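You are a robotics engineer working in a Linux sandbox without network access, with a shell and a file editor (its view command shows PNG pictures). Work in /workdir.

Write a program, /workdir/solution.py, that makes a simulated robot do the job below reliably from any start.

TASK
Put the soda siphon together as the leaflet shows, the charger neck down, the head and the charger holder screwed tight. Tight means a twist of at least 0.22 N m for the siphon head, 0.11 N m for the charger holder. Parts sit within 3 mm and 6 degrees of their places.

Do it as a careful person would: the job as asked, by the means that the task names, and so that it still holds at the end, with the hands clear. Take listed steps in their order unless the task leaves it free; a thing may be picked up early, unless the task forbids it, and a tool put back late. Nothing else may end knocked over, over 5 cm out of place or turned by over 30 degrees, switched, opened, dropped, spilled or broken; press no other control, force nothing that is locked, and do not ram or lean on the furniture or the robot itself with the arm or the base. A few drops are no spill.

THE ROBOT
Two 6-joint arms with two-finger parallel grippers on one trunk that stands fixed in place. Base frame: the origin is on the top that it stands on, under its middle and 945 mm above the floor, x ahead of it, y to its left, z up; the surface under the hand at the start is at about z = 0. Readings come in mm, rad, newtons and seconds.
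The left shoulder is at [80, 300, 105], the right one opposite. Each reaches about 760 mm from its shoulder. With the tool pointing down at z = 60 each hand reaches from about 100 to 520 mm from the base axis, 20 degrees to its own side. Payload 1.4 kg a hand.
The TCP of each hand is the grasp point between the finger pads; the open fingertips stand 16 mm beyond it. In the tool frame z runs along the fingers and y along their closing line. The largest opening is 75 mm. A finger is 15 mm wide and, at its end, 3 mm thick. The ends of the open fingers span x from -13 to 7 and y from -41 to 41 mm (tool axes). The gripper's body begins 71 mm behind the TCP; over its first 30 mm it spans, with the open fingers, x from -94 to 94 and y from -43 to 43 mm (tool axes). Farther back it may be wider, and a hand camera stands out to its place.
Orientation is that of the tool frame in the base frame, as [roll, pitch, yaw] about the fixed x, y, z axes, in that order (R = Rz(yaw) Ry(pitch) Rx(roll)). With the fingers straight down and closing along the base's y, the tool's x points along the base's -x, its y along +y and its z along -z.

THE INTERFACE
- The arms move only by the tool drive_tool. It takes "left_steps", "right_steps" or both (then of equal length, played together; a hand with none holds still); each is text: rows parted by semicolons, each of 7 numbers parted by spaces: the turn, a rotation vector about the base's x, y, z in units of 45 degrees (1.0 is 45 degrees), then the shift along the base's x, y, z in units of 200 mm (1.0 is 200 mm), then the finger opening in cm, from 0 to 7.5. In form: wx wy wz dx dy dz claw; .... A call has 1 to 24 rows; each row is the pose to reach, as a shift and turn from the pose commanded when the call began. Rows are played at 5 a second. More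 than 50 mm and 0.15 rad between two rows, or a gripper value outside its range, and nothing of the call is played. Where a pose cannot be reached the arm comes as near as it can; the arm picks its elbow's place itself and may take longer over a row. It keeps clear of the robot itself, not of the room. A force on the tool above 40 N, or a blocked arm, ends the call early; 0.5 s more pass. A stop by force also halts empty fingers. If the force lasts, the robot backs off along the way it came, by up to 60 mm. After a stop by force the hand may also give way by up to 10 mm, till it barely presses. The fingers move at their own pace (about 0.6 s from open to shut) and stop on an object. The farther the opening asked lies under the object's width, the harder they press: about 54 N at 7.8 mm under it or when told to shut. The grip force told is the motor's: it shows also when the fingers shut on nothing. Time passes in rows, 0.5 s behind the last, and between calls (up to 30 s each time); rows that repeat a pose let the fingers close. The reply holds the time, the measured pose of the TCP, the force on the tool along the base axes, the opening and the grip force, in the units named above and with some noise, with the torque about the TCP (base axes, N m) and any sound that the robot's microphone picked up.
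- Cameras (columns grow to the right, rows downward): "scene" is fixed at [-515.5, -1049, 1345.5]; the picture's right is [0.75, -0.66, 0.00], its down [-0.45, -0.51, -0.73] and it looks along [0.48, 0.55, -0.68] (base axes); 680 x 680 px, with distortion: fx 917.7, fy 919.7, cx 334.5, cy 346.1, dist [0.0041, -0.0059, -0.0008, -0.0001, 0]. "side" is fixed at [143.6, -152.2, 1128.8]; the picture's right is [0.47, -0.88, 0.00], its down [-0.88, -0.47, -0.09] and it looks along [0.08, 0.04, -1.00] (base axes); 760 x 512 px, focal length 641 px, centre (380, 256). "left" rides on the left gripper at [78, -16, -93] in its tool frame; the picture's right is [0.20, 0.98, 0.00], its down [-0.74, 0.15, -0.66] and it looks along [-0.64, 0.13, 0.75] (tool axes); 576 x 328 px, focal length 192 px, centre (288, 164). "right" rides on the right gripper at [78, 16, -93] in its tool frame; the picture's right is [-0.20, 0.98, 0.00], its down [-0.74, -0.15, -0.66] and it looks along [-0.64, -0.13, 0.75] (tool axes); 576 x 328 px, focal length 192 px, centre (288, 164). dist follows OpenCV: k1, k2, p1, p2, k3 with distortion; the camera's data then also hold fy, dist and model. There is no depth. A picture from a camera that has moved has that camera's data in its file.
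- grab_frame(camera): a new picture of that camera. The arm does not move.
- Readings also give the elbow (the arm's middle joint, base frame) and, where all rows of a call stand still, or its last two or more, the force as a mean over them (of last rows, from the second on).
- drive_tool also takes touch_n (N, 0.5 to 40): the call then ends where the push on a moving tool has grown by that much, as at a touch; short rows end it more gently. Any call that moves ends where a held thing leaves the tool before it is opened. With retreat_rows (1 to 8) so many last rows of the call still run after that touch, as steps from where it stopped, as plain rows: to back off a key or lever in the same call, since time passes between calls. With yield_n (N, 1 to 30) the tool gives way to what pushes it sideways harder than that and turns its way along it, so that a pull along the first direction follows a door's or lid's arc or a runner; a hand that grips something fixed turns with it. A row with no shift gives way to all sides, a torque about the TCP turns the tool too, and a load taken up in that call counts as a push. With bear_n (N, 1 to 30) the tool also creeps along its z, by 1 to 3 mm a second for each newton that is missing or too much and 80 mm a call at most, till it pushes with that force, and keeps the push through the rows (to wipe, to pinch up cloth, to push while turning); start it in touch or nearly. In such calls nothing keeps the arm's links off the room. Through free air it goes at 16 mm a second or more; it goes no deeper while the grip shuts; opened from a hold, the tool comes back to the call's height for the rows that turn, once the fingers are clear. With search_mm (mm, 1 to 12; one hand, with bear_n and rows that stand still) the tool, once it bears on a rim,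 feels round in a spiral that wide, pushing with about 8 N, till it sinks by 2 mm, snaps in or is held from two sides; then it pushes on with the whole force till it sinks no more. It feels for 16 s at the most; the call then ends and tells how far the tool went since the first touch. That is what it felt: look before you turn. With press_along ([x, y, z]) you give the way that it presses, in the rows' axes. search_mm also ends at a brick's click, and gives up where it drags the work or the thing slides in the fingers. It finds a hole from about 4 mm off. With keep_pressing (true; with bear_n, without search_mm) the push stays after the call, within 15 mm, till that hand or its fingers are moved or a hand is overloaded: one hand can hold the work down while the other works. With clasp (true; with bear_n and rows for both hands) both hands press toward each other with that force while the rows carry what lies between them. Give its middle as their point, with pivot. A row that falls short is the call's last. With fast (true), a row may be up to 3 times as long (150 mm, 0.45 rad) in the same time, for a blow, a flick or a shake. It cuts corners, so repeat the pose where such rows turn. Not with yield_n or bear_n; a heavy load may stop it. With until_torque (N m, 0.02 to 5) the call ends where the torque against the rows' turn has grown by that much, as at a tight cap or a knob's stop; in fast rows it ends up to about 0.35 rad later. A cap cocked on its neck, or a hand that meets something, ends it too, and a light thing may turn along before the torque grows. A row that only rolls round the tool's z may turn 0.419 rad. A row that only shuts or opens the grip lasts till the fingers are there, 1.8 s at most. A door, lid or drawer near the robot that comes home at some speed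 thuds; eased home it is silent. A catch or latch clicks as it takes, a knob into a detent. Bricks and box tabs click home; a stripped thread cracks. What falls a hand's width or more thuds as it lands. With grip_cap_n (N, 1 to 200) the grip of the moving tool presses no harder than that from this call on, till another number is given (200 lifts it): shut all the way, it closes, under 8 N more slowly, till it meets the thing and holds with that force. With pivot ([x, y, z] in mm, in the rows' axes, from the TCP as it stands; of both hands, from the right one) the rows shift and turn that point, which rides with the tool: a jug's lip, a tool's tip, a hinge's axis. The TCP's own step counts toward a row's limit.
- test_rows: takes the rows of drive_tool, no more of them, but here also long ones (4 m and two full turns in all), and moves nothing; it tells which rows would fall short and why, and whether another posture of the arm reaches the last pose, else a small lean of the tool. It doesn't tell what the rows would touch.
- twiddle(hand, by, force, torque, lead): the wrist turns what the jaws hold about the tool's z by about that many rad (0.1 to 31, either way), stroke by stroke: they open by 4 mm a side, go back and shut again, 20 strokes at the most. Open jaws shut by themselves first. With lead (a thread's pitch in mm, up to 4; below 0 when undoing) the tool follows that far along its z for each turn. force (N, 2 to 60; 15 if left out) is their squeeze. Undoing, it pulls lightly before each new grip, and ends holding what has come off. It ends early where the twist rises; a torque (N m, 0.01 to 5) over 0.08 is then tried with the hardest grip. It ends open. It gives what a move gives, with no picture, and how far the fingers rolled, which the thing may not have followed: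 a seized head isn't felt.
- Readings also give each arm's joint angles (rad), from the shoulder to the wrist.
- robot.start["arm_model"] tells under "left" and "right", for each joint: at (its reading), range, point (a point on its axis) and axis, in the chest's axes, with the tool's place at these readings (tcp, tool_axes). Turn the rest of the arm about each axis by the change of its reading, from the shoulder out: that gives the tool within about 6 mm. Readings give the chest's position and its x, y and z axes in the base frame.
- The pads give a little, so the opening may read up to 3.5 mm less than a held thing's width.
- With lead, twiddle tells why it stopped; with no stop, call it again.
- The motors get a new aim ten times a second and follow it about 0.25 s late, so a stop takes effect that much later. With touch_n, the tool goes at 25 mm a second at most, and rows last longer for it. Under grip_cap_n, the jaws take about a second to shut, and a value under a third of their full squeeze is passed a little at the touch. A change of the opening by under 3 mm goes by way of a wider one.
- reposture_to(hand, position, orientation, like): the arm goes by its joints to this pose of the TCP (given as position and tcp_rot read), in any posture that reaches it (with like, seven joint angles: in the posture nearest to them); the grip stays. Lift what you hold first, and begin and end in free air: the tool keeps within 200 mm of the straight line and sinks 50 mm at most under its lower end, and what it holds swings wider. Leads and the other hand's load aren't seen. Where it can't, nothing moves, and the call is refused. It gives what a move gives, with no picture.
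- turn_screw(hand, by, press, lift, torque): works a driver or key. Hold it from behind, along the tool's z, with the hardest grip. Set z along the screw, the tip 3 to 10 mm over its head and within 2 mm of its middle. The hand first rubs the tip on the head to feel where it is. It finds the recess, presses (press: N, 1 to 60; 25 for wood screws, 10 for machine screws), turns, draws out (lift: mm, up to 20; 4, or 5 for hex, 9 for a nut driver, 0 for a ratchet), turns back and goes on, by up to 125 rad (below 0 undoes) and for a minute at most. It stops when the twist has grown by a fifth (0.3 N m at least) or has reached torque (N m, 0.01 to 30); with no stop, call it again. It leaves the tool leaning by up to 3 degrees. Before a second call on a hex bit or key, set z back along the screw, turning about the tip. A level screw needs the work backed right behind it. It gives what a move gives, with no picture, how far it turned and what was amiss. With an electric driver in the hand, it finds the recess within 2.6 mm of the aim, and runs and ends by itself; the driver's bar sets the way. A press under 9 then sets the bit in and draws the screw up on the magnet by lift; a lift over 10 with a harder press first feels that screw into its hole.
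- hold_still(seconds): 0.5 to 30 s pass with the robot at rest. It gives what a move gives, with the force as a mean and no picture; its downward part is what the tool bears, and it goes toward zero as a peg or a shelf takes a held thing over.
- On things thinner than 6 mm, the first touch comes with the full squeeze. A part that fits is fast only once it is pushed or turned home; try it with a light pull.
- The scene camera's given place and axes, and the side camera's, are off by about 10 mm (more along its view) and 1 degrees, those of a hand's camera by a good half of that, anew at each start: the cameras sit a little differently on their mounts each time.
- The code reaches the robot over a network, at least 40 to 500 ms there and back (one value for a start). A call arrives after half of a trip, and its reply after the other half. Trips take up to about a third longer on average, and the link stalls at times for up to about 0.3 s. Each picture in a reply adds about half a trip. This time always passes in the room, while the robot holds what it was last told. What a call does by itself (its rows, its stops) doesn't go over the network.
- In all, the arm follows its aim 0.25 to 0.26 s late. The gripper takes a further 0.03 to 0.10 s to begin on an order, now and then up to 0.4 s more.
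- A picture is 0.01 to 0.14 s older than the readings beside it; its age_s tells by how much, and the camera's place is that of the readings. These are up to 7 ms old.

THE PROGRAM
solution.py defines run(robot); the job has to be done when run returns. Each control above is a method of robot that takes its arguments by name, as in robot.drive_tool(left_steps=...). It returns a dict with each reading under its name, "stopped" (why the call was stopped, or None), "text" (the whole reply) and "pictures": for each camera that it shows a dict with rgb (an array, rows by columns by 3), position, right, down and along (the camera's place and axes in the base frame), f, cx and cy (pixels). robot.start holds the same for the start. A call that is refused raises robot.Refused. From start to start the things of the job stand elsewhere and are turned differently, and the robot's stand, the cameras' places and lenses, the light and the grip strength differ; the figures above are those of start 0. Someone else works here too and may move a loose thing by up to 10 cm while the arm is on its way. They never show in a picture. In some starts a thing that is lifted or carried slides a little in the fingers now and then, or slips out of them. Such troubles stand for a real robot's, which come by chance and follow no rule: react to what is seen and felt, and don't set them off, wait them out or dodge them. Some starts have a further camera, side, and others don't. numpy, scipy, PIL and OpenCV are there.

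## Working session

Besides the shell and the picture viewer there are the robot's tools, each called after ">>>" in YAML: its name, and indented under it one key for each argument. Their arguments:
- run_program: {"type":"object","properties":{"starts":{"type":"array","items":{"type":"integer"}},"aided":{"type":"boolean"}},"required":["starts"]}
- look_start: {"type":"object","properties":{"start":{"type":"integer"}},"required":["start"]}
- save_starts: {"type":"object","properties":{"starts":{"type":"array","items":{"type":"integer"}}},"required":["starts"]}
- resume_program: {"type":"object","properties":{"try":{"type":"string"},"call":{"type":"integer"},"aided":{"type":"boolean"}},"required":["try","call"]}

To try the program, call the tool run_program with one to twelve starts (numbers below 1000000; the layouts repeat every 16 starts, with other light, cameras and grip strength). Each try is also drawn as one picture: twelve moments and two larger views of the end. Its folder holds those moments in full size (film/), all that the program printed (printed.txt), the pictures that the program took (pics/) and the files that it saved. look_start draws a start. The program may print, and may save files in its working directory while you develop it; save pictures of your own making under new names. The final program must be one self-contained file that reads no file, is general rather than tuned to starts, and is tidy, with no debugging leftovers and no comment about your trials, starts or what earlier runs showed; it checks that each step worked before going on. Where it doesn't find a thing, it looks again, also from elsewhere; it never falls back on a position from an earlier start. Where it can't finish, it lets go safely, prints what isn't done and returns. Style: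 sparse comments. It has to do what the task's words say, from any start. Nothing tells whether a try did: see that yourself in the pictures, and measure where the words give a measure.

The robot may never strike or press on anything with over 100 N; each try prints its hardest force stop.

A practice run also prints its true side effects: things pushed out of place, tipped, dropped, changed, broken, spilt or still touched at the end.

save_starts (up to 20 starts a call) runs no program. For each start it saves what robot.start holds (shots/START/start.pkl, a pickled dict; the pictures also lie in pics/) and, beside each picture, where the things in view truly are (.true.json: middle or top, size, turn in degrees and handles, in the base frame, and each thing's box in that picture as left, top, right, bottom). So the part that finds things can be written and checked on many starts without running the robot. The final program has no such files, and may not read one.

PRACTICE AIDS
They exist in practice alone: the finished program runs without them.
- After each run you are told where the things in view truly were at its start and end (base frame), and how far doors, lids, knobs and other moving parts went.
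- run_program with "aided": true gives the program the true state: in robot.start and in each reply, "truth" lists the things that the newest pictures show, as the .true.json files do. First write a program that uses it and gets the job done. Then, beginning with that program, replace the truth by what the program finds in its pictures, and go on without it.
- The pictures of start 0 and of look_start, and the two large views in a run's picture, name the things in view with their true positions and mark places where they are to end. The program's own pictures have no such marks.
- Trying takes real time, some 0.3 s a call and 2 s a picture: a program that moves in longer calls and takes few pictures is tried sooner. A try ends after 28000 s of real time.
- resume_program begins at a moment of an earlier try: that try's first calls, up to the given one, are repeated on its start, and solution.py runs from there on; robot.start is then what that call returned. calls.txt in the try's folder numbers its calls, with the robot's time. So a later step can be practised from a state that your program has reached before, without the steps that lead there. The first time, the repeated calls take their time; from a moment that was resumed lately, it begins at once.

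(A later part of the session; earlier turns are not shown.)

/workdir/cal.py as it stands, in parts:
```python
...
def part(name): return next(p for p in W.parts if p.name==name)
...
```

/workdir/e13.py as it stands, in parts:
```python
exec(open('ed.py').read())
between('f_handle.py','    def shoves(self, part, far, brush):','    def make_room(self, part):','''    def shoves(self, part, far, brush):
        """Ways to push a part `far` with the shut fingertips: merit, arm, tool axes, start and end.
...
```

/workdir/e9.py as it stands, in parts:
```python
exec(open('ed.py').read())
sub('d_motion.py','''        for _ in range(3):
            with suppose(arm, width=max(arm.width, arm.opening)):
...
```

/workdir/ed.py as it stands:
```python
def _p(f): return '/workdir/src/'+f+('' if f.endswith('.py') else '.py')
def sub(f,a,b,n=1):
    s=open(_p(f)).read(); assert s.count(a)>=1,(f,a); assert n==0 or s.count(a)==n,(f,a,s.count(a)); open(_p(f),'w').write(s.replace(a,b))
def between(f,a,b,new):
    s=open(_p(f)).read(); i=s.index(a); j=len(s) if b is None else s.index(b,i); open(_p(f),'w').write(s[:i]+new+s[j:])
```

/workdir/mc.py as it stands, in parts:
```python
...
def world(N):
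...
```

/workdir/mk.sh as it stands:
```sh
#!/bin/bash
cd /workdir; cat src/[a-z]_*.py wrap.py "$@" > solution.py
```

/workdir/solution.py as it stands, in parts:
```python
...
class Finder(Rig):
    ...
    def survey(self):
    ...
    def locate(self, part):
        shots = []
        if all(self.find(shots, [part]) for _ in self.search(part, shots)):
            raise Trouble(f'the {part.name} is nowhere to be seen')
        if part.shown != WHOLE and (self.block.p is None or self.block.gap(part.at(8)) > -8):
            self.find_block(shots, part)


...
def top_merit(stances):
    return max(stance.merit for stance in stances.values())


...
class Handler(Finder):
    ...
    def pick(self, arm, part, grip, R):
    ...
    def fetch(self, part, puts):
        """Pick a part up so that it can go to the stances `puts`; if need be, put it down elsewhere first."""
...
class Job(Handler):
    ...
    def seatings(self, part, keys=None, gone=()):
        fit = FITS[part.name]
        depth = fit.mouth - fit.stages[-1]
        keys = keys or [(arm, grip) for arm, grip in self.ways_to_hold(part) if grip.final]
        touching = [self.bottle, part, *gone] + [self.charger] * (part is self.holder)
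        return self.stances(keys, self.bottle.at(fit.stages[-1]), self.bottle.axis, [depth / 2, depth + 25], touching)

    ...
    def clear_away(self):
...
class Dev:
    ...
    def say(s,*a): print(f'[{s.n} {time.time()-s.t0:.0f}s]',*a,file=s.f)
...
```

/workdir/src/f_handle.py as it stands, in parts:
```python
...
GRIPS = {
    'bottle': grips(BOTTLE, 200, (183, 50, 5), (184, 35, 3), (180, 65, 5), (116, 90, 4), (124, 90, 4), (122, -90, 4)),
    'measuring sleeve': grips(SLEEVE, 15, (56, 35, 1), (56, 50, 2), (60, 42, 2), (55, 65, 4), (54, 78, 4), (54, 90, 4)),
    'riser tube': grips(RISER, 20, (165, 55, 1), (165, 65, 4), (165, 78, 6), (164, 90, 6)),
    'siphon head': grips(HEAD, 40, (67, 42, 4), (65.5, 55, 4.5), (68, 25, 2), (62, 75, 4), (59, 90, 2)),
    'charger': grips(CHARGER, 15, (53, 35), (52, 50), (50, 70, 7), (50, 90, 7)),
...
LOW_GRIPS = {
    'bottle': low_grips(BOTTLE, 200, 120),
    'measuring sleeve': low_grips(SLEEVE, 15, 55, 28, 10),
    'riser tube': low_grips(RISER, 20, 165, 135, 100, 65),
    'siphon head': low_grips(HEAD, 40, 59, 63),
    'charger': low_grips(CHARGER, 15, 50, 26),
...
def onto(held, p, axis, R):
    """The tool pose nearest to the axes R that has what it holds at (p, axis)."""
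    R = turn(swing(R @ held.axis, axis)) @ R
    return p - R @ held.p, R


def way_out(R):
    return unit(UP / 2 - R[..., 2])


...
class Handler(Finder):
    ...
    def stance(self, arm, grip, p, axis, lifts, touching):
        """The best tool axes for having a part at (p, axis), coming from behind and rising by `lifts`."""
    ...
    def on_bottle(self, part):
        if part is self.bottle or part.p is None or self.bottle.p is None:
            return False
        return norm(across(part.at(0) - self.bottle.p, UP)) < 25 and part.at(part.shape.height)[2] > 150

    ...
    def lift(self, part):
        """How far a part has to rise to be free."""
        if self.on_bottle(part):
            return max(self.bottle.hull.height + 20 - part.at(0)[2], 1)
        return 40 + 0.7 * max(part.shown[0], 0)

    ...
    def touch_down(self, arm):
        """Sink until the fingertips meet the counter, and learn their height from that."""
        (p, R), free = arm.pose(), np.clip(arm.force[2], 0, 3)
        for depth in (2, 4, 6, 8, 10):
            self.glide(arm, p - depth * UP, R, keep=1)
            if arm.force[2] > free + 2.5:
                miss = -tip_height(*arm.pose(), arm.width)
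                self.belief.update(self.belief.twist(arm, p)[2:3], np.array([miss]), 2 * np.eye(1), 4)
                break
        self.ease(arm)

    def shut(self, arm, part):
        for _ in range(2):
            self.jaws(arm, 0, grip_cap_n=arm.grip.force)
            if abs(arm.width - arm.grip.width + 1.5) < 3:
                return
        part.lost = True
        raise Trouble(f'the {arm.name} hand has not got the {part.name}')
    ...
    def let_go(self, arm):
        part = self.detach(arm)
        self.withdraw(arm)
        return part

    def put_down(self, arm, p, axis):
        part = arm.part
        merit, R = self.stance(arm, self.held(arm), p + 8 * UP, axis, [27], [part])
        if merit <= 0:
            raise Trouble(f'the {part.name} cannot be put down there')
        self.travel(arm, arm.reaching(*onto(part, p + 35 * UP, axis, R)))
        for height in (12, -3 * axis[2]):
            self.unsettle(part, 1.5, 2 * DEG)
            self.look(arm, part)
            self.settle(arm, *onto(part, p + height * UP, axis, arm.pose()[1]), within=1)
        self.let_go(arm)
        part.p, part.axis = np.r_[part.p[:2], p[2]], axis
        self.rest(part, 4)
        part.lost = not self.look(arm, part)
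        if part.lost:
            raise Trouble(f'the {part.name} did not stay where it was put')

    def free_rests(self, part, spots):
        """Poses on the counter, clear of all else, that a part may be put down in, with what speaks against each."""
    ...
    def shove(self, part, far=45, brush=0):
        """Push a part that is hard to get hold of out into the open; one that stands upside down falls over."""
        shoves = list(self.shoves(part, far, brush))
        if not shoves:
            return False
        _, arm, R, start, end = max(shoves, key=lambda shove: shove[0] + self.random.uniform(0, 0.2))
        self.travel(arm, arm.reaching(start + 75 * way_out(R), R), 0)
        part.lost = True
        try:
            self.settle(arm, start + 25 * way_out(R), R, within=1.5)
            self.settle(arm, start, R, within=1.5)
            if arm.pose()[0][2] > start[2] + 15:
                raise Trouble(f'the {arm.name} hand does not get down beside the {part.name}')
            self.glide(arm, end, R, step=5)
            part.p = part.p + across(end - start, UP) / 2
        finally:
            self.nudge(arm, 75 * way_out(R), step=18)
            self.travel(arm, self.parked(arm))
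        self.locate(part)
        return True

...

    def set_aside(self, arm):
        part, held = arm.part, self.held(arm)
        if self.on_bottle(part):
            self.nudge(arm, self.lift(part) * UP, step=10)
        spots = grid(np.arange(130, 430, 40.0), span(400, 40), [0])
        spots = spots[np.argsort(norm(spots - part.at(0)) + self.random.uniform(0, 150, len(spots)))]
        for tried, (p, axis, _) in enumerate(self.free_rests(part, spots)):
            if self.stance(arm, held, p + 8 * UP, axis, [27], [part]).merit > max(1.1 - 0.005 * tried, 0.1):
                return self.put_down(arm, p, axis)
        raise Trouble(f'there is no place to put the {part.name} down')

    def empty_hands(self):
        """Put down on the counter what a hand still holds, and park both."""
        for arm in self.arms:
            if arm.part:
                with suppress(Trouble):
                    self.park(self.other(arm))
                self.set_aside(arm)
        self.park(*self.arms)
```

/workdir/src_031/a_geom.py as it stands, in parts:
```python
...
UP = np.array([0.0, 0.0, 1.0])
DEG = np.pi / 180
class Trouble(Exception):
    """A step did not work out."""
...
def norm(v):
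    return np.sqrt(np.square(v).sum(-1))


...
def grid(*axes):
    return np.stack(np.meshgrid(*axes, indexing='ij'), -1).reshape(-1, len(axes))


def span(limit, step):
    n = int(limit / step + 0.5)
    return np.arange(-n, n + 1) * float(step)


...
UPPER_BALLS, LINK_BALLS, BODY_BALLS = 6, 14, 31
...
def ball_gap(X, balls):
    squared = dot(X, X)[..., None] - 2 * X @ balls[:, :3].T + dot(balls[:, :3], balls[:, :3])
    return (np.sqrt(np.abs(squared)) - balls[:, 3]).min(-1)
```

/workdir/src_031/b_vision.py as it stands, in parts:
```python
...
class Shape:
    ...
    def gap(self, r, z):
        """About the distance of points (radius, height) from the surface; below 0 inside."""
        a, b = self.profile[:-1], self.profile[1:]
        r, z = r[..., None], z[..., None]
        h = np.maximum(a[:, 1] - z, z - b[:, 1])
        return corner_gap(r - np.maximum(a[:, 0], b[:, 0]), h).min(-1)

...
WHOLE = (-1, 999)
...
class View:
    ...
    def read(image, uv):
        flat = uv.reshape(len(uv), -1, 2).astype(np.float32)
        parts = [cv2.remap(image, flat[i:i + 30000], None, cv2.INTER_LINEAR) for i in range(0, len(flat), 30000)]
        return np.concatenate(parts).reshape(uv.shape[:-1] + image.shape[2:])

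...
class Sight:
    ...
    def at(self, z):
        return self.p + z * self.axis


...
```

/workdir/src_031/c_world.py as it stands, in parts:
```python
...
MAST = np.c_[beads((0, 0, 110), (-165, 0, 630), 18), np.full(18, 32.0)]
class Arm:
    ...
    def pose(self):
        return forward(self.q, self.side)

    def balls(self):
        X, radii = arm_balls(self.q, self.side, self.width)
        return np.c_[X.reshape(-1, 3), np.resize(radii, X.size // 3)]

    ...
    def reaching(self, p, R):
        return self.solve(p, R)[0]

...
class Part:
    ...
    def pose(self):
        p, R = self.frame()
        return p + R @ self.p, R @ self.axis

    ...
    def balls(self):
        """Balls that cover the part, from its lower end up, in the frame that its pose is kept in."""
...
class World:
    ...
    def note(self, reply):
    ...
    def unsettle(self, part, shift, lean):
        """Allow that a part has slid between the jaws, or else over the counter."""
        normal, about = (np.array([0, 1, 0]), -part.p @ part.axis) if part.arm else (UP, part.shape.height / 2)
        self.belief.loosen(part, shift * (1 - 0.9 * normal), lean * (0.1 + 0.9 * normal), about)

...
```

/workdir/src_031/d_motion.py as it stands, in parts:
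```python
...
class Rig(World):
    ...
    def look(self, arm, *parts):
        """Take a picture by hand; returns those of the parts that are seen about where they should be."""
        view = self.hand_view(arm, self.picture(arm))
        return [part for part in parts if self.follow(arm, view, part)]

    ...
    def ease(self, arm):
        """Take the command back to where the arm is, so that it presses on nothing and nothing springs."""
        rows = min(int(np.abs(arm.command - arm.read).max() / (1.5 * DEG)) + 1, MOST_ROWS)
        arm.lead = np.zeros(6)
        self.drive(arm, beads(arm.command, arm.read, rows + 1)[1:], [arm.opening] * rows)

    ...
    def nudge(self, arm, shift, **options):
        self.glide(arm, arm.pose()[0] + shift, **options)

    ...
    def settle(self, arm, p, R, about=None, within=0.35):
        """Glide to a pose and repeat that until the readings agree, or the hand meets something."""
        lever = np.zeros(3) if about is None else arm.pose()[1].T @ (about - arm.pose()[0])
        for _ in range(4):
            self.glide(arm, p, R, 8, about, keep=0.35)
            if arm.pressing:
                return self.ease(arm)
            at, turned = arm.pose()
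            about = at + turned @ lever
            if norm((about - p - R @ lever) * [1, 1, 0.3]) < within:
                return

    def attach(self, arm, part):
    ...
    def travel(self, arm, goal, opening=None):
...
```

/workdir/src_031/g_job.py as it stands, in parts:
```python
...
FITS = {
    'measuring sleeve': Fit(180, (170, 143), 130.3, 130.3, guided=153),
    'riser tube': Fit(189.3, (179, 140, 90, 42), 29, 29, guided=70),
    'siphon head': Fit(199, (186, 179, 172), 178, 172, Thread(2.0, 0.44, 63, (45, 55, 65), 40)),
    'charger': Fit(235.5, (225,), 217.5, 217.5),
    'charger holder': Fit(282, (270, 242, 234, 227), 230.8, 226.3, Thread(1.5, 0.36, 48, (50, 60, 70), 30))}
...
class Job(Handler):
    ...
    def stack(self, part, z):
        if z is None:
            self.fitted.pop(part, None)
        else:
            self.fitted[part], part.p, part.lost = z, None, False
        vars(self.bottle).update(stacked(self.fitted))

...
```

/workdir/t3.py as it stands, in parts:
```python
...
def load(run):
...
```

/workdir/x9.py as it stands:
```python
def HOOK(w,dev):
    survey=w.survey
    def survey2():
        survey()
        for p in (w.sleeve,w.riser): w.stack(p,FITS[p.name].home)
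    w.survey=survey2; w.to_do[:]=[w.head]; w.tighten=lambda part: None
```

View /workdir/runs/033_start10/film.png

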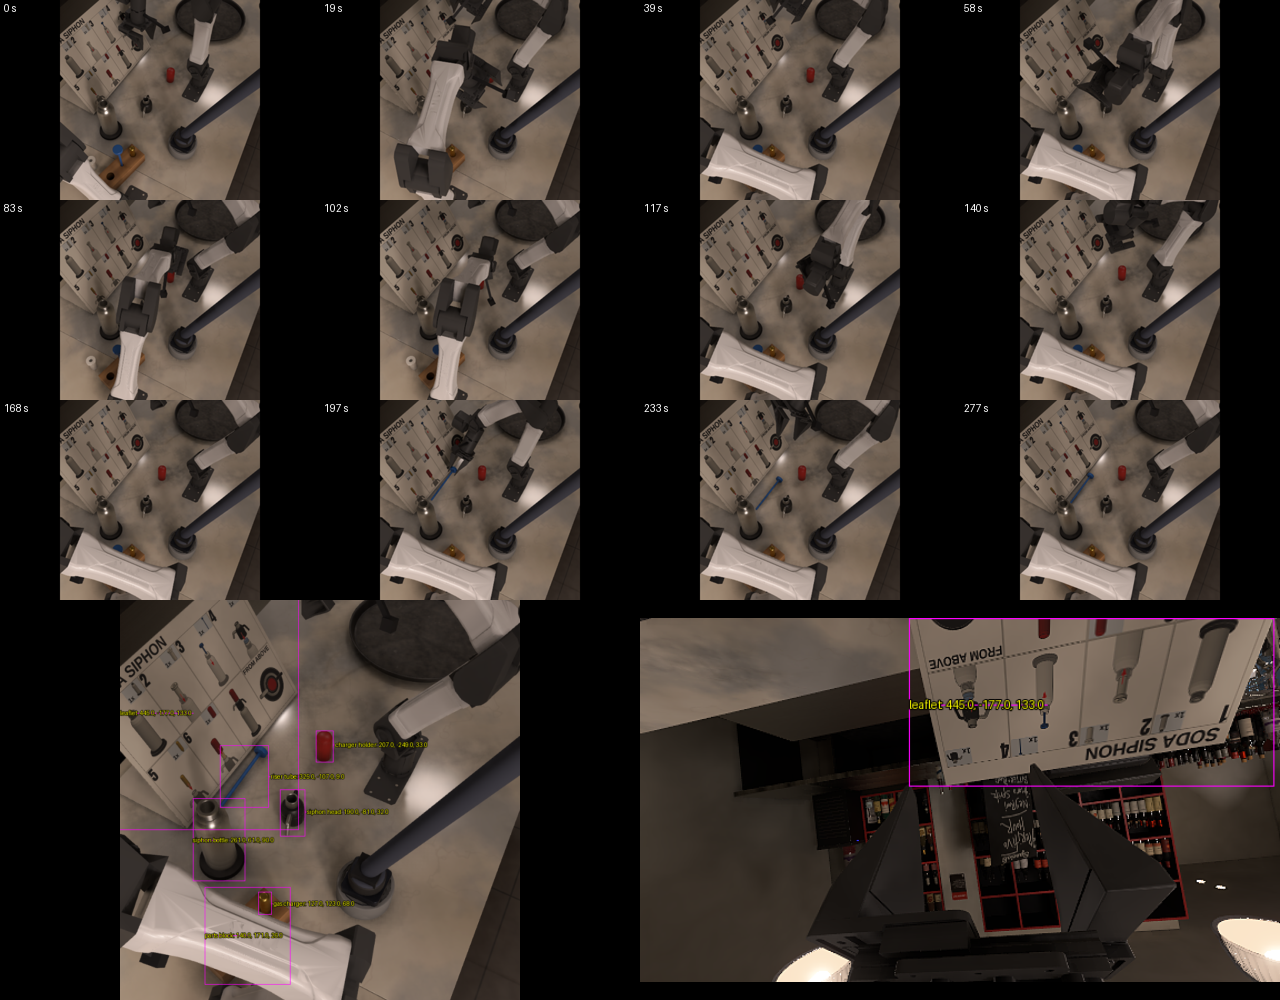

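```bash
cd /workdir && cat > k8.py <<'EOF'
from mc import *
import copy
for k in range(6):
    res={}
    for N in (9,10):
      for gi,grip in enumerate(GRIPS[world(N).parts[k].name]+LOW_GRIPS[world(N).parts[k].name]):
        w=world(N); part=w.parts[k]; arm=w.arms[(gi+N)%2]
        for q in w.parts[1:k]: w.stack(q,FITS[q.name].home)
        part.p,part.axis,part.arm,part.shown,arm.part,arm.grip=grip.p,grip.axis,arm,WHOLE,part,grip
        w.put_down=lambda a,p,ax: ('up' if ax[2]>.5 else 'lie')
        try: r=w.set_aside(arm)
        except Trouble: r='NONE'
        res.setdefault(f'{"L"*grip.low}{grip.z:.0f}/{np.arctan2(-grip.axis[0],-grip.axis[2])/DEG:.0f}',[]).append(r)
    print(part.name,{k:v for k,v in res.items() if 'NONE' in v},len(res),flush=True)
EOF
OMP_NUM_THREADS=1 timeout 550 python3 k8.py; cat > k9.py <<'EOF'
from mc import *
w=world(6)
for run in sorted(glob.glob('/workdir/runs/0[13]*/dev.txt')):
    if "robot's body" not in open(run).read(): continue
    f=open(run[:-7]+'calls.pkl','rb'); last=None
    while True:
        try: n,k,r=pickle.load(f)
        except Exception: break
        if n=='drive_tool' and "robot's body" in r['text']:
            w.note(r); a=w.left if 'left_steps' in k else w.right; B=a.balls()[UPPER_BALLS:]; out=[]
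            for j,s in enumerate(w.stands):
                g=s.gap(B[:,:3])-B[:,3]
                if g.min()<45: out.append((j,int(g.argmin())+UPPER_BALLS,round(g.min()),B[g.argmin()].round().tolist()))
            g=ball_gap(B[:,:3],MAST)-B[:,3]; out.append(('mast',round(g.min())))
            if last is None or norm(a.q-last)>.05: print(run[14:26],a.name,out)
            last=a.q
EOF
OMP_NUM_THREADS=1 python3 k9.py
```

```text
bottle {'122/-90': ['NONE', 'NONE'], 'L120/-90': ['NONE', 'NONE'], 'L120/-76': ['NONE', 'NONE'], 'L120/104': ['NONE', 'NONE'], 'L120/-104': ['NONE', 'NONE'], 'L120/-62': ['up', 'NONE'], 'L120/118': ['NONE', 'NONE'], 'L120/-118': ['NONE', 'NONE']} 16
measuring sleeve {} 33
riser tube {} 42
siphon head {} 13
charger {'53/35': ['NONE', 'NONE']} 24
charger holder {} 35Traceback (most recent call last):
  File "/workdir/k9.py", line 5, in <module>
    f=open(run[:-7]+'calls.pkl','rb'); last=None
FileNotFoundError: [Errno 2] No such file or directory: '/workdir/runs/018_start208/calls.pkl'
```

```bash
cd /workdir && cat > e14.py <<'EOF'
exec(open('ed.py').read())
between('f_handle.py','    def put_down(self, arm, p, axis):','        part.p, part.axis = np.r_[part.p[:2], p[2]], axis','''    def put_down(self, arm, p, axis, above=0):
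        part = arm.part
        merit, R = self.stance(arm, self.held(arm), p + (above + 8) * UP, axis, [27], [part])
        if merit <= 0:
            raise Trouble(f'the {part.name} cannot be put down there')
        self.travel(arm, arm.reaching(*onto(part, p + (above + 35) * UP, axis, R)))
        for height in (12, -3 * axis[2]):
            self.unsettle(part, 1.5, 2 * DEG)
            self.look(arm, part)
            self.settle(arm, *onto(part, p + (above + height) * UP, axis, arm.pose()[1]), within=1)
        self.let_go(arm)
''')
between('f_handle.py','    def set_aside(self, arm):','    def empty_hands(self):','''    def set_aside(self, arm):
        """Put the held part down; where the hand cannot get so low, a lying one is let go a little above."""
        part, held = arm.part, self.held(arm)
        if self.on_bottle(part):
            self.nudge(arm, self.lift(part) * UP, step=10)
        spots = grid(np.arange(130, 430, 40.0), span(400, 40), [0])
        spots = spots[np.argsort(norm(spots - part.at(0)) + self.random.uniform(0, 150, len(spots)))]
        rests = list(self.free_rests(part, spots))
        for above in [0] if part is self.bottle else [0, 10, 20, 30]:
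            for tried, (p, axis, _) in enumerate(rests):
                merit = self.stance(arm, held, p + (above + 8) * UP, axis, [27], [part]).merit
                if merit > max(1.1 - 0.005 * tried, 0.1):
                    return self.put_down(arm, p, axis, above)
        raise Trouble(f'there is no place to put the {part.name} down')

''')
EOF
python3 e14.py; sed -i "s/w.put_down=lambda a,p,ax: ('up' if ax\[2\]>.5 else 'lie')/w.put_down=lambda a,p,ax,ab: ('up' if ax[2]>.5 else 'lie') if not ab else f'NONE{ab}'/; s/if 'NONE' in v}/if 'NONE' in ''.join(v)}/; s/for k in range(6)/for k in (4,)/" k8.py; sed -i "s/    if \"robot's body\" not in open(run).read(): continue/    if \"robot's body\" not in open(run).read() or not os.path.exists(run[:-7]+'calls.pkl'): continue/; s/^from mc import \*/from mc import *\nimport os/" k9.py; export OMP_NUM_THREADS=1; python3 k8.py; python3 k9.py
```

```text
charger {'53/35': ['NONE30', 'NONE30']} 24
032_start246 left [(1, 46, 15, [107.0, -245.0, 54.0, 5.0]), (4, 45, 30, [110.0, -245.0, 52.0, 5.0]), ('mast', 109)]
032_start246 right [(1, 34, 26, [112.0, -380.0, 82.0, 17.0]), (4, 40, 17, [115.0, -387.0, 36.0, 8.0]), ('mast', 247)]
033_start10/ right [(1, 30, 8, [83.0, -235.0, 121.0, 19.0]), ('mast', 199)]
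033_start4/d left [(2, 12, 31, [-75.0, 85.0, 142.0, 42.0]), (3, 46, 25, [78.0, 182.0, 45.0, 5.0]), ('mast', 25)]
```

```bash
cd /workdir && cat > e15.py <<'EOF'
exec(open('ed.py').read())
sub('d_motion.py','''        """Glide to a pose and repeat that until the readings agree, or the hand meets something."""''','''        """Glide to a pose and repeat that until the readings agree; tells whether the hand met something first."""''')
sub('d_motion.py','''                return self.ease(arm)
            at, turned = arm.pose()
            about = at + turned @ lever
            if norm((about - p - R @ lever) * [1, 1, 0.3]) < within:
                return
''','''                self.ease(arm)
                return True
            at, turned = arm.pose()
            about = at + turned @ lever
            if norm((about - p - R @ lever) * [1, 1, 0.3]) < within:
                break
        return False
''')
sub('f_handle.py','''        _, arm, R, start, end = max(shoves, key=lambda shove: shove[0] + self.random.uniform(0, 0.2))
''','''        self.setbacks[part] += 1
        whim = 0.15 * min(self.setbacks[part], 8)
        _, arm, R, start, end = max(shoves, key=lambda shove: shove[0] + self.random.uniform(0, whim))
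''')
sub('f_handle.py','''            self.settle(arm, start + 25 * way_out(R), R, within=1.5)
            self.settle(arm, start, R, within=1.5)
            if arm.pose()[0][2] > start[2] + 15:
                raise Trouble(f'the {arm.name} hand does not get down beside the {part.name}')
''','''            for back in (25, 0):
                if self.settle(arm, start + back * way_out(R), R, within=1.5) and arm.pose()[0][2] > start[2] + 10:
                    raise Trouble(f'the {arm.name} hand does not get down beside the {part.name}')
''')
EOF
python3 e15.py; ./mk.sh x9.py; python3 -m py_compile solution.py; awk 'length>120' src/*.py
```

```text
(no output)
```

>>> resume_program:
  try: "031_start246"
  call: 166
  aided: true

```text
start 246: the program ran to its end; ended at 693 s after 203 calls; force stops 0; side effects: none; picture: runs/034_start246/film.png
truly, at the start (base frame, mm): siphon bottle middle [302.0, -42.0, 90.0], turned -67.0 degrees; measuring sleeve middle [180.0, -35.0, 30.0], turned 97.0 degrees; riser tube middle [171.0, 149.0, 91.0], turned -80.0 degrees; gas charger middle [179.0, 100.0, 68.0], turned -80.0 degrees; siphon head middle [127.0, -171.0, 32.0], turned -93.0 degrees; charger holder middle [266.0, -225.0, 33.0], turned 151.0 degrees; leaflet middle [479.0, -286.0, 133.0], turned -87.0 degrees; parts block middle [171.0, 149.0, 26.0], turned -80.0 degrees; napkin caddy middle [675.0, 365.0, -59.0], turned -90.0 degrees; short straw middle [674.0, 526.0, -51.0], turned -82.0 degrees; short straw middle [663.0, 541.0, -51.0], turned -62.0 degrees; bar spoon middle [803.0, 352.0, -9.0], turned 59.0 degrees; bar spoon middle [800.0, 345.0, -10.0], turned 89.0 degrees; round tray middle [220.0, -700.0, 12.0], turned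 -90.0 degrees; bar spoon middle [810.0, 353.0, -8.0], turned 42.0 degrees; glass jar middle [813.0, 343.0, 10.0], turned -70.0 degrees
truly, at the end (base frame, mm): siphon bottle middle [219.0, -1.0, 90.0], turned -75.0 degrees; measuring sleeve middle [219.0, -1.0, 160.0], turned 83.0 degrees; riser tube middle [218.0, -1.0, 114.0], turned -118.0 degrees; gas charger middle [179.0, 100.0, 68.0], turned -80.0 degrees; siphon head middle [123.0, -317.0, 22.0], turned 27.0 degrees; charger holder middle [266.0, -225.0, 33.0], turned 151.0 degrees; leaflet middle [479.0, -286.0, 133.0], turned -87.0 degrees; parts block middle [171.0, 149.0, 26.0], turned -80.0 degrees
Working on the siphon head: neither hand can take the siphon head to its place.
Working on the siphon head: neither hand can take the siphon head to its place.
Working on the siphon head: neither hand can take the siphon head to its place.
Working on the siphon head: neither hand can take the siphon head to its place.
Working on the siphon head: neither hand can take the siphon head to its place.
Working on the siphon head: neither hand can take the siphon head to its place.
Working on the siphon head: neither hand can take the siphon head to its place.
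Working on the siphon head: neither hand can take the siphon head to its place.
Not done: siphon head.
```

```bash
cd /workdir; grep -n "TROUBLE\|<< shove True\|>> pick\|STOP\|leant\|<< find\|see . head" runs/034_start246/dev.txt | cut -c1-175 | head -40; grep -B16 "<< shove True" runs/034_start246/dev.txt | head -0; awk '/>> shove/{s=1} />> locate/{s=0} s&&/drive/' runs/034_start246/dev.txt | cut -c1-215 | head -40
```

```text
45:[36 95s] << find (sleeve,tube,head)
68:[69 188s] << find (head)
74:[76 205s]    see l head True q0.95 n22 sh [-0.8 -4.1 -0.5] rot [-10.3  -9.3  12.5] est [ 109.8 -288.1   20.3] [-47.3  25.8] s2.1
75:[76 205s]    see l head True q0.85 n25 sh [-0.5  0.4 -0.2] rot [-0.9  0.1  2.3] est [ 110.  -287.5   20.2] [-48.   24.1] s1.1
76:[76 205s]    see l head True q0.88 n44 sh [2.8 0.  3.6] rot [-0.4 -1.  -0.1] est [ 111.1 -287.8   20.6] [-47.9  24. ] s0.9
77:[76 205s] << find ()
85:[76 210s] TROUBLE mount neither hand can take the siphon head to its place
93:[83 232s] << find (head)
99:[90 247s]    see l head True q0.65 n38 sh [-3.  -7.   3.3] rot [-6.6  1.8 -7.4] est [ 120.5 -315.2   24.3] [-13.7 -55.6] s1.3
100:[90 247s]    see l head False q0.43 n40 sh [-5.   5.1 -4.9] rot [ 1.2 -0.2 -5. ] est [ 120.5 -315.2   24.3] [-13.7 -55.6] s-1.0
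101:[90 247s]    see l head True q0.54 n39 sh [ 3.6 -5.9 -3.3] rot [ 0.6 -0.1  0.5] est [ 122.3 -318.6   23.9] [-13.4 -55.7] s1.2
102:[90 247s]    see l head True q0.56 n48 sh [-0.8  8.9 -5.5] rot [ 2.4 -0.5 -3.4] est [ 121.  -315.4   23.5] [-15.4 -55.2] s3.0
103:[90 247s] << find ()
104:[90 253s] >> pick left bottle 183/50 az-52 t=446
153:[123 347s] TROUBLE mount neither hand can take the siphon head to its place
161:[130 363s] << find (head)
167:[137 378s]    see l head True q0.56 n51 sh [-0.5  1.   6.1] rot [ 4.1 -0.7  1.4] est [ 124.2 -298.6   23.1] [ -5.4 -55.9] s1.1
168:[137 378s]    see l head True q0.57 n50 sh [0.2 7.5 2.5] rot [-1.7 -0.6  3.6] est [ 125.  -294.9   23.6] [ -3.7 -56.2] s2.8
169:[137 378s]    see l head False q0.33 n55 sh [0.7 1.4 0.8] rot [-1.1  0.1 -0.1] est [ 125.  -294.9   23.6] [ -3.7 -56.2] s-1.0
170:[137 378s] << find ()
196:[156 431s]    see l head True q0.87 n35 sh [ 0.6  0.1 -0.7] rot [-2.4 -0.5  3.1] est [ 114.8 -324.2   22.1] [-22.8  51.7] s0.4
197:[156 431s]    see l head True q0.81 n36 sh [ 2.4 -0.8 -0.8] rot [0.3 0.2 0.4] est [ 115.8 -324.7   22.1] [-23.   51.6] s0.6
198:[156 431s] << find ()
199:[156 431s] << shove True
207:[156 432s] TROUBLE mount neither hand can take the siphon head to its place
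214:[162 448s]    see l head True q0.88 n41 sh [1.2 1.5 0.7] rot [-2.  -0.3  3.6] est [ 114.8 -323.    22.4] [-23.3  51.5] s0.5
215:[162 448s]    see l head True q0.88 n41 sh [0.  0.1 0.1] rot [-0.1 -0.   0.1] est [ 114.9 -322.9   22.4] [-23.4  51.5] s0.1
216:[162 448s] << find ()
231:[165 457s] TROUBLE mount neither hand can take the siphon head to its place
239:[172 475s]    see l head True q0.74 n34 sh [-2.  14.3  9.1] rot [3.9 1.4 0.1] est [ 125.2 -340.5   23.3] [ 20.  -52.6] s1.5
240:[172 475s]    see l head True q0.69 n37 sh [2.1 3.4 3.1] rot [0.9 0.3 0.2] est [ 125.8 -338.    23.7] [ 20.1 -52.4] s1.5
241:[172 475s] << find ()
256:[175 485s] TROUBLE mount neither hand can take the siphon head to its place
264:[182 503s]    see l head True q0.78 n36 sh [  3.8 -11.   -4.6] rot [6.  2.6 2.2] est [ 118.2 -329.3   23.2] [-22.2  52.8] s1.2
265:[182 503s]    see l head True q0.75 n40 sh [-1.2  0.5 -0.9] rot [-1.  -0.4 -0.9] est [ 117.7 -329.5   22.9] [-21.8  53. ] s0.9
266:[182 503s] << find ()
281:[185 512s] TROUBLE mount neither hand can take the siphon head to its place
288:[191 528s]    see l head True q0.88 n35 sh [0.8 0.7 0.6] rot [-1.7 -0.2  2.9] est [ 115.6 -322.    22.5] [-22.8  51.9] s0.4
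289:[191 528s]    see l head True q0.89 n36 sh [ 0.1 -0.  -0.1] rot [-0.   0.   0.2] est [ 115.6 -322.1   22.4] [-22.8  51.8] s0.1
290:[191 528s] << find ()
[141 396s] drive l 13 d [ -55.8 -346.1   36.1] w85  P [232.5 -12.7 345.5] F [1.4 1.2 0.7] Tz -0.02 0.01 g 0.0 43.0  
[142 399s] drive l 12 d [ -77.2 -180.6 -250.4] w32  P [ 154.5 -193.6   95.8] F [-0.9  2.2 -0.1] Tz -0.03 0.03 g 0.0 42.3  
[143 400s] drive l 6 d [-14.3 -26.6 -39.8] w0  P [ 142.3 -220.1   57.8] F [-0.8  2.6  0.1] Tz -0.02 -0.01 g 0.0 42.4  
[144 402s] drive l 1 d [ 1.8 -0.3  0. ] w0  P [ 143.9 -221.5   57.7] F [0.3 0.  0.1] Tz 0.01 -0.01 g 0.0 42.7  
[145 403s] drive l 4 d [ -7.  -12.6 -20.1] w0  P [ 136.9 -233.3   36.6] F [-1.9  4.1 -0.5] Tz 0.03 0.03 g 0.0 43.1  
[146 408s] drive l 15 d [ -0.8 -69.6   0.3] w0  P [ 147.1 -302.8   37. ] F [ 0.5  2.2 -0.4] Tz 0.02 -0.02 g 0.0 43.1  
[147 411s] drive l 5 d [31.1 39.4 62.3] w2  P [ 165.6 -265.7   95.5] F [ 1.6 -2.8 -0.1] Tz -0.01 -0.01 g 0.0 42.3  
[148 414s] drive l 11 d [ 94.9 252.3 225.3] w40  P [261.3 -15.4 323.8] F [ 1.   0.2 -0.7] Tz -0.01 -0.01 g 0.0 43.2  
[149 416s] drive l 10 d [ 26.3 344.3  -8.9] w58  P [288.9 329.3 314.9] F [ 0.3 -0.2  2.7] Tz 0.02 -0.03 g 0.0 43.3  
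```

```bash
cd /workdir && cat > x11.py <<'EOF'
def HOOK(w,dev):
    def assemble():
        w.survey(); part=w.charger
        takes=w.takes(part); (arm,grip),st=max(takes.items(),key=lambda kv:min(kv[1].merit,.3)-kv[0][1].cost); w.pick(arm,part,grip,st.R)
        for _ in range(3):
            try:
                w.empty_hands()
                if part.lost: w.locate(part)
                dev.say('RESULT',dev.T['charger']['centre'],dev.T['charger']['tilt'],part.at(32),'takes %.2f'%top_merit(w.takes(part)))
                w.fetch(part,w.seatings(part)); break
            except Trouble as e: print(e)
        w.clear_away()
    w.assemble=assemble
EOF
./mk.sh x11.py; python3 -m py_compile solution.py
```

```text
(no output)
```

>>> run_program:
  starts: [9,3,6,12]
  aided: true

```text
start 9: the program ran to its end; ended at 112 s after 51 calls; force stops 0; side effects: none; picture: runs/035_start9/film.png
truly, at the start (base frame, mm): siphon bottle middle [317.0, 21.0, 90.0], turned 40.0 degrees; measuring sleeve middle [143.0, 109.0, 30.0], turned -176.0 degrees; riser tube middle [339.0, 183.0, 91.0], turned -119.0 degrees; gas charger middle [314.0, 140.0, 68.0], turned -119.0 degrees; siphon head middle [132.0, -58.0, 32.0], turned 104.0 degrees; charger holder middle [349.0, -144.0, 33.0], turned 3.0 degrees; parts block middle [339.0, 183.0, 26.0], turned -119.0 degrees; leaflet middle [541.0, -218.0, 133.0], turned -89.0 degrees; round tray middle [270.0, -650.0, 12.0], turned -90.0 degrees; napkin caddy middle [725.0, 415.0, -59.0], turned -90.0 degrees
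truly, at the end (base frame, mm): siphon bottle middle [317.0, 21.0, 90.0], turned 40.0 degrees; measuring sleeve middle [143.0, 109.0, 30.0], turned -176.0 degrees; riser tube middle [338.0, 184.0, 91.0], turned -109.0 degrees; gas charger middle [312.0, 129.0, 70.0], turned -122.0 degrees; siphon head middle [132.0, -58.0, 32.0], turned 104.0 degrees; charger holder middle [349.0, -144.0, 33.0], turned 3.0 degrees; parts block middle [339.0, 184.0, 26.0], turned -120.0 degrees; leaflet middle [541.0, -218.0, 133.0], turned -89.0 degrees; round tray middle [270.0, -650.0, 12.0], turned -90.0 degrees
there is no place to put the charger down
there is no place to put the charger down
there is no place to put the charger down

start 3: the program ran to its end; ended at 188 s after 104 calls; force stops 0; side effects: none; picture: runs/035_start3/film.png
truly, at the start (base frame, mm): siphon bottle middle [293.0, -20.0, 90.0], turned -53.0 degrees; measuring sleeve middle [106.0, -37.0, 30.0], turned -32.0 degrees; riser tube middle [259.0, 168.0, 91.0], turned -70.0 degrees; gas charger middle [276.0, 121.0, 68.0], turned -70.0 degrees; siphon head middle [256.0, -189.0, 32.0], turned 67.0 degrees; charger holder middle [256.0, -316.0, 33.0], turned 59.0 degrees; leaflet middle [479.0, -330.0, 133.0], turned -84.0 degrees; parts block middle [259.0, 168.0, 26.0], turned -70.0 degrees; napkin caddy middle [675.0, 315.0, -59.0], turned -90.0 degrees; glass jar middle [813.0, 293.0, 10.0], turned -70.0 degrees
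truly, at the end (base frame, mm): siphon bottle middle [293.0, -20.0, 90.0], turned -53.0 degrees; measuring sleeve middle [106.0, -37.0, 30.0], turned -32.0 degrees; riser tube middle [260.0, 169.0, 91.0], turned -69.0 degrees; gas charger middle [172.0, -124.0, 9.0], turned -1.0 degrees; siphon head middle [256.0, -189.0, 32.0], turned 67.0 degrees; charger holder middle [256.0, -316.0, 33.0], turned 59.0 degrees; leaflet middle [479.0, -330.0, 133.0], turned -84.0 degrees; parts block middle [259.0, 168.0, 26.0], turned -70.0 degrees

start 6: the program ran to its end; ended at 154 s after 93 calls; force stops 0; side effects: none; picture: runs/035_start6/film.png
truly, at the start (base frame, mm): siphon bottle middle [302.0, -42.0, 90.0], turned -67.0 degrees; measuring sleeve middle [180.0, -35.0, 30.0], turned 97.0 degrees; riser tube middle [171.0, 149.0, 91.0], turned -80.0 degrees; gas charger middle [179.0, 100.0, 68.0], turned -80.0 degrees; siphon head middle [127.0, -171.0, 32.0], turned -93.0 degrees; charger holder middle [266.0, -225.0, 33.0], turned 151.0 degrees; leaflet middle [479.0, -286.0, 133.0], turned -87.0 degrees; parts block middle [171.0, 149.0, 26.0], turned -80.0 degrees; napkin caddy middle [675.0, 365.0, -59.0], turned -90.0 degrees; round tray middle [220.0, -700.0, 12.0], turned -90.0 degrees; glass jar middle [813.0, 343.0, 10.0], turned -70.0 degrees
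truly, at the end (base frame, mm): siphon bottle middle [302.0, -42.0, 90.0], turned -67.0 degrees; riser tube middle [173.0, 150.0, 91.0], turned -78.0 degrees; gas charger middle [226.0, -246.0, 9.0], turned 180.0 degrees; siphon head middle [127.0, -171.0, 32.0], turned -93.0 degrees; charger holder middle [266.0, -225.0, 33.0], turned 151.0 degrees; leaflet middle [479.0, -286.0, 133.0], turned -87.0 degrees; parts block middle [171.0, 149.0, 26.0], turned -81.0 degrees

start 12: the program ran to its end; ended at 217 s after 109 calls; force stops 0; side effects: none; picture: runs/035_start12/film.png
truly, at the start (base frame, mm): siphon bottle middle [329.0, 188.0, 90.0], turned 175.0 degrees; measuring sleeve middle [197.0, 359.0, 30.0], turned -82.0 degrees; riser tube middle [355.0, 365.0, 91.0], turned -93.0 degrees; gas charger middle [353.0, 315.0, 68.0], turned -93.0 degrees; siphon head middle [148.0, -113.0, 32.0], turned 35.0 degrees; charger holder middle [199.0, 103.0, 33.0], turned -47.0 degrees; parts block middle [355.0, 365.0, 26.0], turned -93.0 degrees; leaflet middle [531.0, -137.0, 133.0], turned -94.0 degrees; round tray middle [270.0, -550.0, 12.0], turned -90.0 degrees; napkin caddy middle [725.0, 515.0, -59.0], turned -90.0 degrees
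truly, at the end (base frame, mm): siphon bottle middle [329.0, 188.0, 90.0], turned 175.0 degrees; measuring sleeve middle [197.0, 359.0, 30.0], turned -82.0 degrees; riser tube middle [356.0, 364.0, 91.0], turned -103.0 degrees; gas charger middle [416.0, 120.0, 9.0], turned 135.0 degrees; siphon head middle [148.0, -113.0, 32.0], turned 35.0 degrees; charger holder middle [199.0, 103.0, 33.0], turned -47.0 degrees; parts block middle [357.0, 366.0, 26.0], turned -93.0 degrees; round tray middle [270.0, -550.0, 12.0], turned -90.0 degrees; leaflet middle [531.0, -137.0, 133.0], turned -94.0 degrees
```

```bash
cd /workdir; grep -H "RESULT\|TROUBLE\|STOP\|SND\|>> put_down\|>> pick" runs/035_*/dev.txt | sed 's/runs.035_//; s/.dev.txt//; s/drive.*SND/SND/' | cut -c1-170
```

```text
start12:[34 93s] >> pick left charger 53/35 az44 t=81
start12:[57 149s] >> put_down left [432.8 142.8   9. ] [-0.7 -0.7  0. ] 20 t=120
start12:[73 194s] RESULT [416.0, 117.0, 9.0] 90 [412.8 118.    9.1] takes 1.21
start12:[73 194s] >> pick left charger 50/70 az-136 t=154
start12:[94 233s] >> put_down left [387.2  97.2   9. ] [0.7 0.7 0. ] 0 t=187
start3:[34 88s] >> pick right charger 53/35 az77 t=74
start3:[50 123s] >> put_down right [ 162.2 -120.     9. ] [-1.  0.  0.] 20 t=103
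start3:[67 168s] RESULT [129.0, -122.0, 9.0] 90 [ 126.9 -115.5    9.3] takes 1.23
start3:[67 169s] >> pick right charger 50/90 az-180 t=136
start3:[91 206s] >> put_down right [ 170.  -152.2    9. ] [0. 1. 0.] 0 t=167
start6:[34 85s] >> pick right charger 53/35 az83 t=69
start6:[46 115s] >> put_down right [ 170.  -247.8    9. ] [-0. -1.  0.] 20 t=91
start6:[61 147s] RESULT [187.0, -272.0, 9.0] 90 [ 171.2 -273.3    8.9] takes 0.49
start6:[61 148s] >> pick right charger 50/62 az-90 t=116
start6:[82 181s] >> put_down right [ 210.  -207.8    9. ] [-0. -1.  0.] 0 t=139
start9:[34 82s] >> pick left charger 53/35 az37 t=66
```

```bash
cd /workdir && python3 - <<'EOF'
exec(open('ed.py').read())
sub('f_handle.py','for above in [0] if part is self.bottle else [0, 10, 20, 30]:','for above in [0] if part is self.bottle else range(0, 60, 10):')
EOF
grep "see . charger" runs/035_start9/dev.txt | tail -2 | cut -c1-160; ./mk.sh x11.py
```

```text
[45 103s]    see l charger True q0.79 n29 sh [0.2 0.4 1.4] rot [-2.2 -1.6 -0. ] est [317.7 141.2  69.8] [-1.5 -0.7] true [314.0, 140.0, 69.0] 2 s2.3
[47 107s]    see l charger True q0.68 n69 sh [-0.6 -0.8 -2.1] rot [ 2.1 -3.  -0. ] est [316.7 141.8 114.3] [-2.9 -2.3] true [313.0, 141.0, 116.0] 1 s2.9
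```

>>> run_program:
  starts: [9]
  aided: true

```text
start 9: the program ran to its end; ended at 148 s after 93 calls; force stops 0; side effects: none; picture: runs/036_start9/film.png
truly, at the start (base frame, mm): siphon bottle middle [317.0, 21.0, 90.0], turned 40.0 degrees; measuring sleeve middle [143.0, 109.0, 30.0], turned -176.0 degrees; riser tube middle [339.0, 183.0, 91.0], turned -119.0 degrees; gas charger middle [314.0, 140.0, 68.0], turned -119.0 degrees; siphon head middle [132.0, -58.0, 32.0], turned 104.0 degrees; charger holder middle [349.0, -144.0, 33.0], turned 3.0 degrees; parts block middle [339.0, 183.0, 26.0], turned -119.0 degrees; leaflet middle [541.0, -218.0, 133.0], turned -89.0 degrees; round tray middle [270.0, -650.0, 12.0], turned -90.0 degrees; napkin caddy middle [725.0, 415.0, -59.0], turned -90.0 degrees
truly, at the end (base frame, mm): siphon bottle middle [317.0, 21.0, 90.0], turned 40.0 degrees; measuring sleeve middle [143.0, 109.0, 30.0], turned -176.0 degrees; riser tube middle [340.0, 185.0, 91.0], turned -108.0 degrees; gas charger middle [282.0, 361.0, 9.0], turned 179.0 degrees; siphon head middle [132.0, -58.0, 32.0], turned 104.0 degrees; charger holder middle [349.0, -144.0, 33.0], turned 3.0 degrees; parts block middle [339.0, 184.0, 26.0], turned -119.0 degrees; leaflet middle [541.0, -218.0, 133.0], turned -89.0 degrees; round tray middle [270.0, -650.0, 12.0], turned -90.0 degrees
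```

```bash
cd /workdir; grep -H "RESULT\|TROUBLE\|STOP\|SND\|>> put_down\|>> pick" runs/036_*/dev.txt | sed 's/runs.036_//; s/.dev.txt//; s/drive.*SND/SND/' | cut -c1-170
```

```text
start9:[34 87s] >> pick left charger 53/35 az29 t=66
start9:[48 120s] >> put_down left [272.8 337.2   9. ] [-0.7  0.7  0. ] 30 t=87
start9:[63 157s] RESULT [245.0, 367.0, 9.0] 90 [250.5 363.1   9.1] takes 1.25
start9:[63 158s] >> pick left charger 50/70 az136 t=112
start9:[78 184s] >> put_down left [250.  327.8   9. ] [0. 1. 0.] 0 t=130
```

```bash
cd /workdir && sed -n 60,130p mock.py | cut -c1-260
```

```text
        print('   mock: lying',part.name,part.at(part.shape.height/2).round(),round(az/DEG))
    def release(s,a):
        part,b=a.part,s.w.bottle; part.p,part.axis=part.pose(); part.arm=a.part=None
        if part is not b and norm((part.p-b.p)[:2])<6 and 10<part.p[2]<FITS[part.name].mouth-1: s.seat[part]=FITS[part.name].rest; s.turned[part]=0
        elif part.axis[2]>.98 and part.p[2]<(25 if part is b else 8) and part not in(s.w.riser,s.w.charger): part.p[2]=0; part.axis=UP
        else: s.lay(part)
    def drive_tool(s,**kw):
        w=s.w; a=w.left if 'left_steps' in kw else w.right; rows=np.array([r.split() for r in kw[a.name+'_steps'].split(';')],float); b=w.bottle
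        P=a.cmd[0]+np.vstack([[0,0,0],rows[:,3:6]*200]); Rs=turn(np.vstack([[0,0,0],rows[:,:3]*np.pi/4]))@a.cmd[1]; x,y=strides(P,Rs); k=3 if kw.get('fast') else 1
        if len(rows)>24 or x.max()>50*k or y.max()>.15*k or rows[:,6].max()>7.5: print('   mock: REFUSED',x.max(),y.max()); raise s.Refused('too long')
        s.t+=len(rows)*.2+.9; stop=None
        for p,R,op in zip(P[1:],Rs[1:],rows[:,6]*10):
            az0=bearing(-a.pose()[1][:,0]); q,room=inverse(p,R,a.side,0); q=np.clip(q,JOINT_LOW-.035,JOINT_HIGH+.035)
            if room<-.05: s.hits['reach '+a.name]=(round(room,2),dev_n())
            a.cmd=p,R; a.read=q+rng.normal(size=6)*.0007; part=a.part
            lo=tip_height(*a.pose(),a.width); a.fz=max(-lo,0)*1.7
            if lo<0: a.read=inverse(p-UP*lo,R,a.side,0)[0]
            if part:
                tip=part.at(0); floor=0 if part.pose()[1][2]>.9 else -99
                if part is not b and norm((tip-b.p)[:2])<16 and tip[2]>10:
                    f=FITS[part.name]; floor=f.rest if a.inside or norm((tip-b.p)[:2])<(5 if f.thread else 1.6) else f.mouth; a.inside=max(tip[2],floor)<f.mouth-.5
                if tip[2]<floor: a.read=inverse(p+UP*(floor-tip[2]),R,a.side,0)[0]
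                for e in s.ev:
                    if e=='drop:'+KEY[part.name] and rng.uniform()<.12:
                        s.ev.remove(e); s.release(a); a.width=0; a.cmd=forward(a.read,a.side); return s.reply('stopped in row 3: the held thing left the tool')
                    if e=='slide:'+KEY[part.name] and rng.uniform()<.1: s.ev.remove(e); T=turn([0,5*DEG,0]); part.p=T@part.p+[2,0,2]; part.axis=T@part.axis
            if a.on is not None and a.on in s.seat:
                c=a.on; th=FITS[c.name].thread; s.turned[c]=min(s.turned[c]+((az0-bearing(-a.pose()[1][:,0]))/DEG+180)%360-180,1080+17); tw=max(s.turned[c]-1080,0)*.03
                s.tz[a],s.tz[w.other(a)]=tw,-tw; s.twist[c.name]=round(max(s.twist.get(c.name,0),tw),2); s.seat[c]=FITS[c.name].rest-min(s.turned[c],1080)/360*th.pitch
                if w.other(a).on is not b: s.hits['unheld']=dev_n()
            tcp,Rt=a.pose()
            for e in list(s.ev):
                if e[:4] in('move','topp'):
                    o=getattr(w,e.split(':')[1])
                    if norm(o.at(o.shape.height)-tcp)<90:
                        s.ev.remove(e); xy=o.p[:2]+level(rng.uniform(0,6.28))[:2]*90
                        if e[0]=='t': s.lay(o,xy)
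                        else: o.p=np.r_[xy,0]; print('   mock: moved',o.name,xy.round())
            if op>a.width:
                if a.part: s.release(a)
                if a.on in s.turned: s.turned[a.on]=min(s.turned[a.on],1080)
                a.on=None; a.width=op; s.tz={x:0 for x in s.tz}
            elif not a.part and a.on is None and op<a.width:
                was=a.width; a.width=op
                for o in sorted(w.parts,key=lambda o:-o.shape.radius_at(np.clip((tcp-o.at(0))@o.axis,0,o.shape.height-3))):
                    z=(tcp-o.at(0))@o.pose()[1]; g=Rt.T@(o.at(z)-tcp); r=float(o.shape.radius_at(min(z,o.shape.height-3)))
                    if op<2*r and 0<z<o.shape.height+11 and abs(g[1])+r<was/2+1 and norm(g[[0,2]])<15:
                        a.width=2*r-1.2
                        if abs(g[1])>3: s.hits['offcentre '+o.name]=(g.round(1).tolist(),dev_n())
                        if o in s.seat and FITS[o.name].thread and w.other(a).on is b or o is b and kw.get('grip_cap_n')==40 and z<130 and len(s.seat)>2: a.on=o
                        else: ax=unit(Rt.T@o.axis*[1,0,1]); o.p,o.axis,o.arm,a.part=g*[1,0,1]-z*ax,ax,a,o; a.inside=s.seat.pop(o,None) is not None
                        break
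            for o,z in s.seat.items(): o.p,o.axis=b.at(z),b.pose()[1]
            X,rad=arm_balls(a.q,a.side,a.width)
            def hit(n,g):
                if g<0 and g<s.hits.get(n,(0,))[0]: s.hits[n]=(round(g,1),dev_n())
            for o in w.solids(a.part,w.stands[a is w.right]):
                g=o.gap(X,hull=True)-rad; near=isinstance(o,Part) and norm(across(tcp-o.at(0),o.pose()[1]))<45; nm=getattr(o,'name','box')
                hit(f'{a.name} {nm}',g[:-16].min() if near else g.min())
                if a.part and o not in s.seat and o is not b and not(o is w.block and a.part.at(0)[2]<53): L=a.part.balls(); hit(f'load {nm}',(o.gap(tcp+L[:,:3]@Rt.T)-L[:,3]).min()+3)
            hit('arms',(ball_gap(X,np.vstack([w.other(a).balls(),MAST]))-rad).min()); hit('table',(tcp+np.vstack(finger_corners(a.width))@Rt.T)[:,2].min()); hit('table body',(X[:-16,2]-rad[:-16]).min())
        return s.reply(stop)
def dev_n(): return DEV.n
_D=Dev
def Dev(r):
    global DEV; DEV=_D(r); DEV.keep=lambda *a:0; return DEV
m=Mock(); t=time.time(); import io,contextlib; buf=io.StringIO()
with contextlib.redirect_stdout(buf): run(m)
print(N,SEED,EV,'seated',len(m.seat),m.twist,'hits',m.hits,f'sim {m.t:.0f} calls {DEV.n} cpu {time.time()-t:.0f}','unused',m.ev); print(''.join('     '+l+'\n' for l in buf.getvalue().split('\n') if l and 'is in place' not in l),end='')
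import resource; print("maxrss",resource.getrusage(resource.RUSAGE_SELF).ru_maxrss//1024)
```

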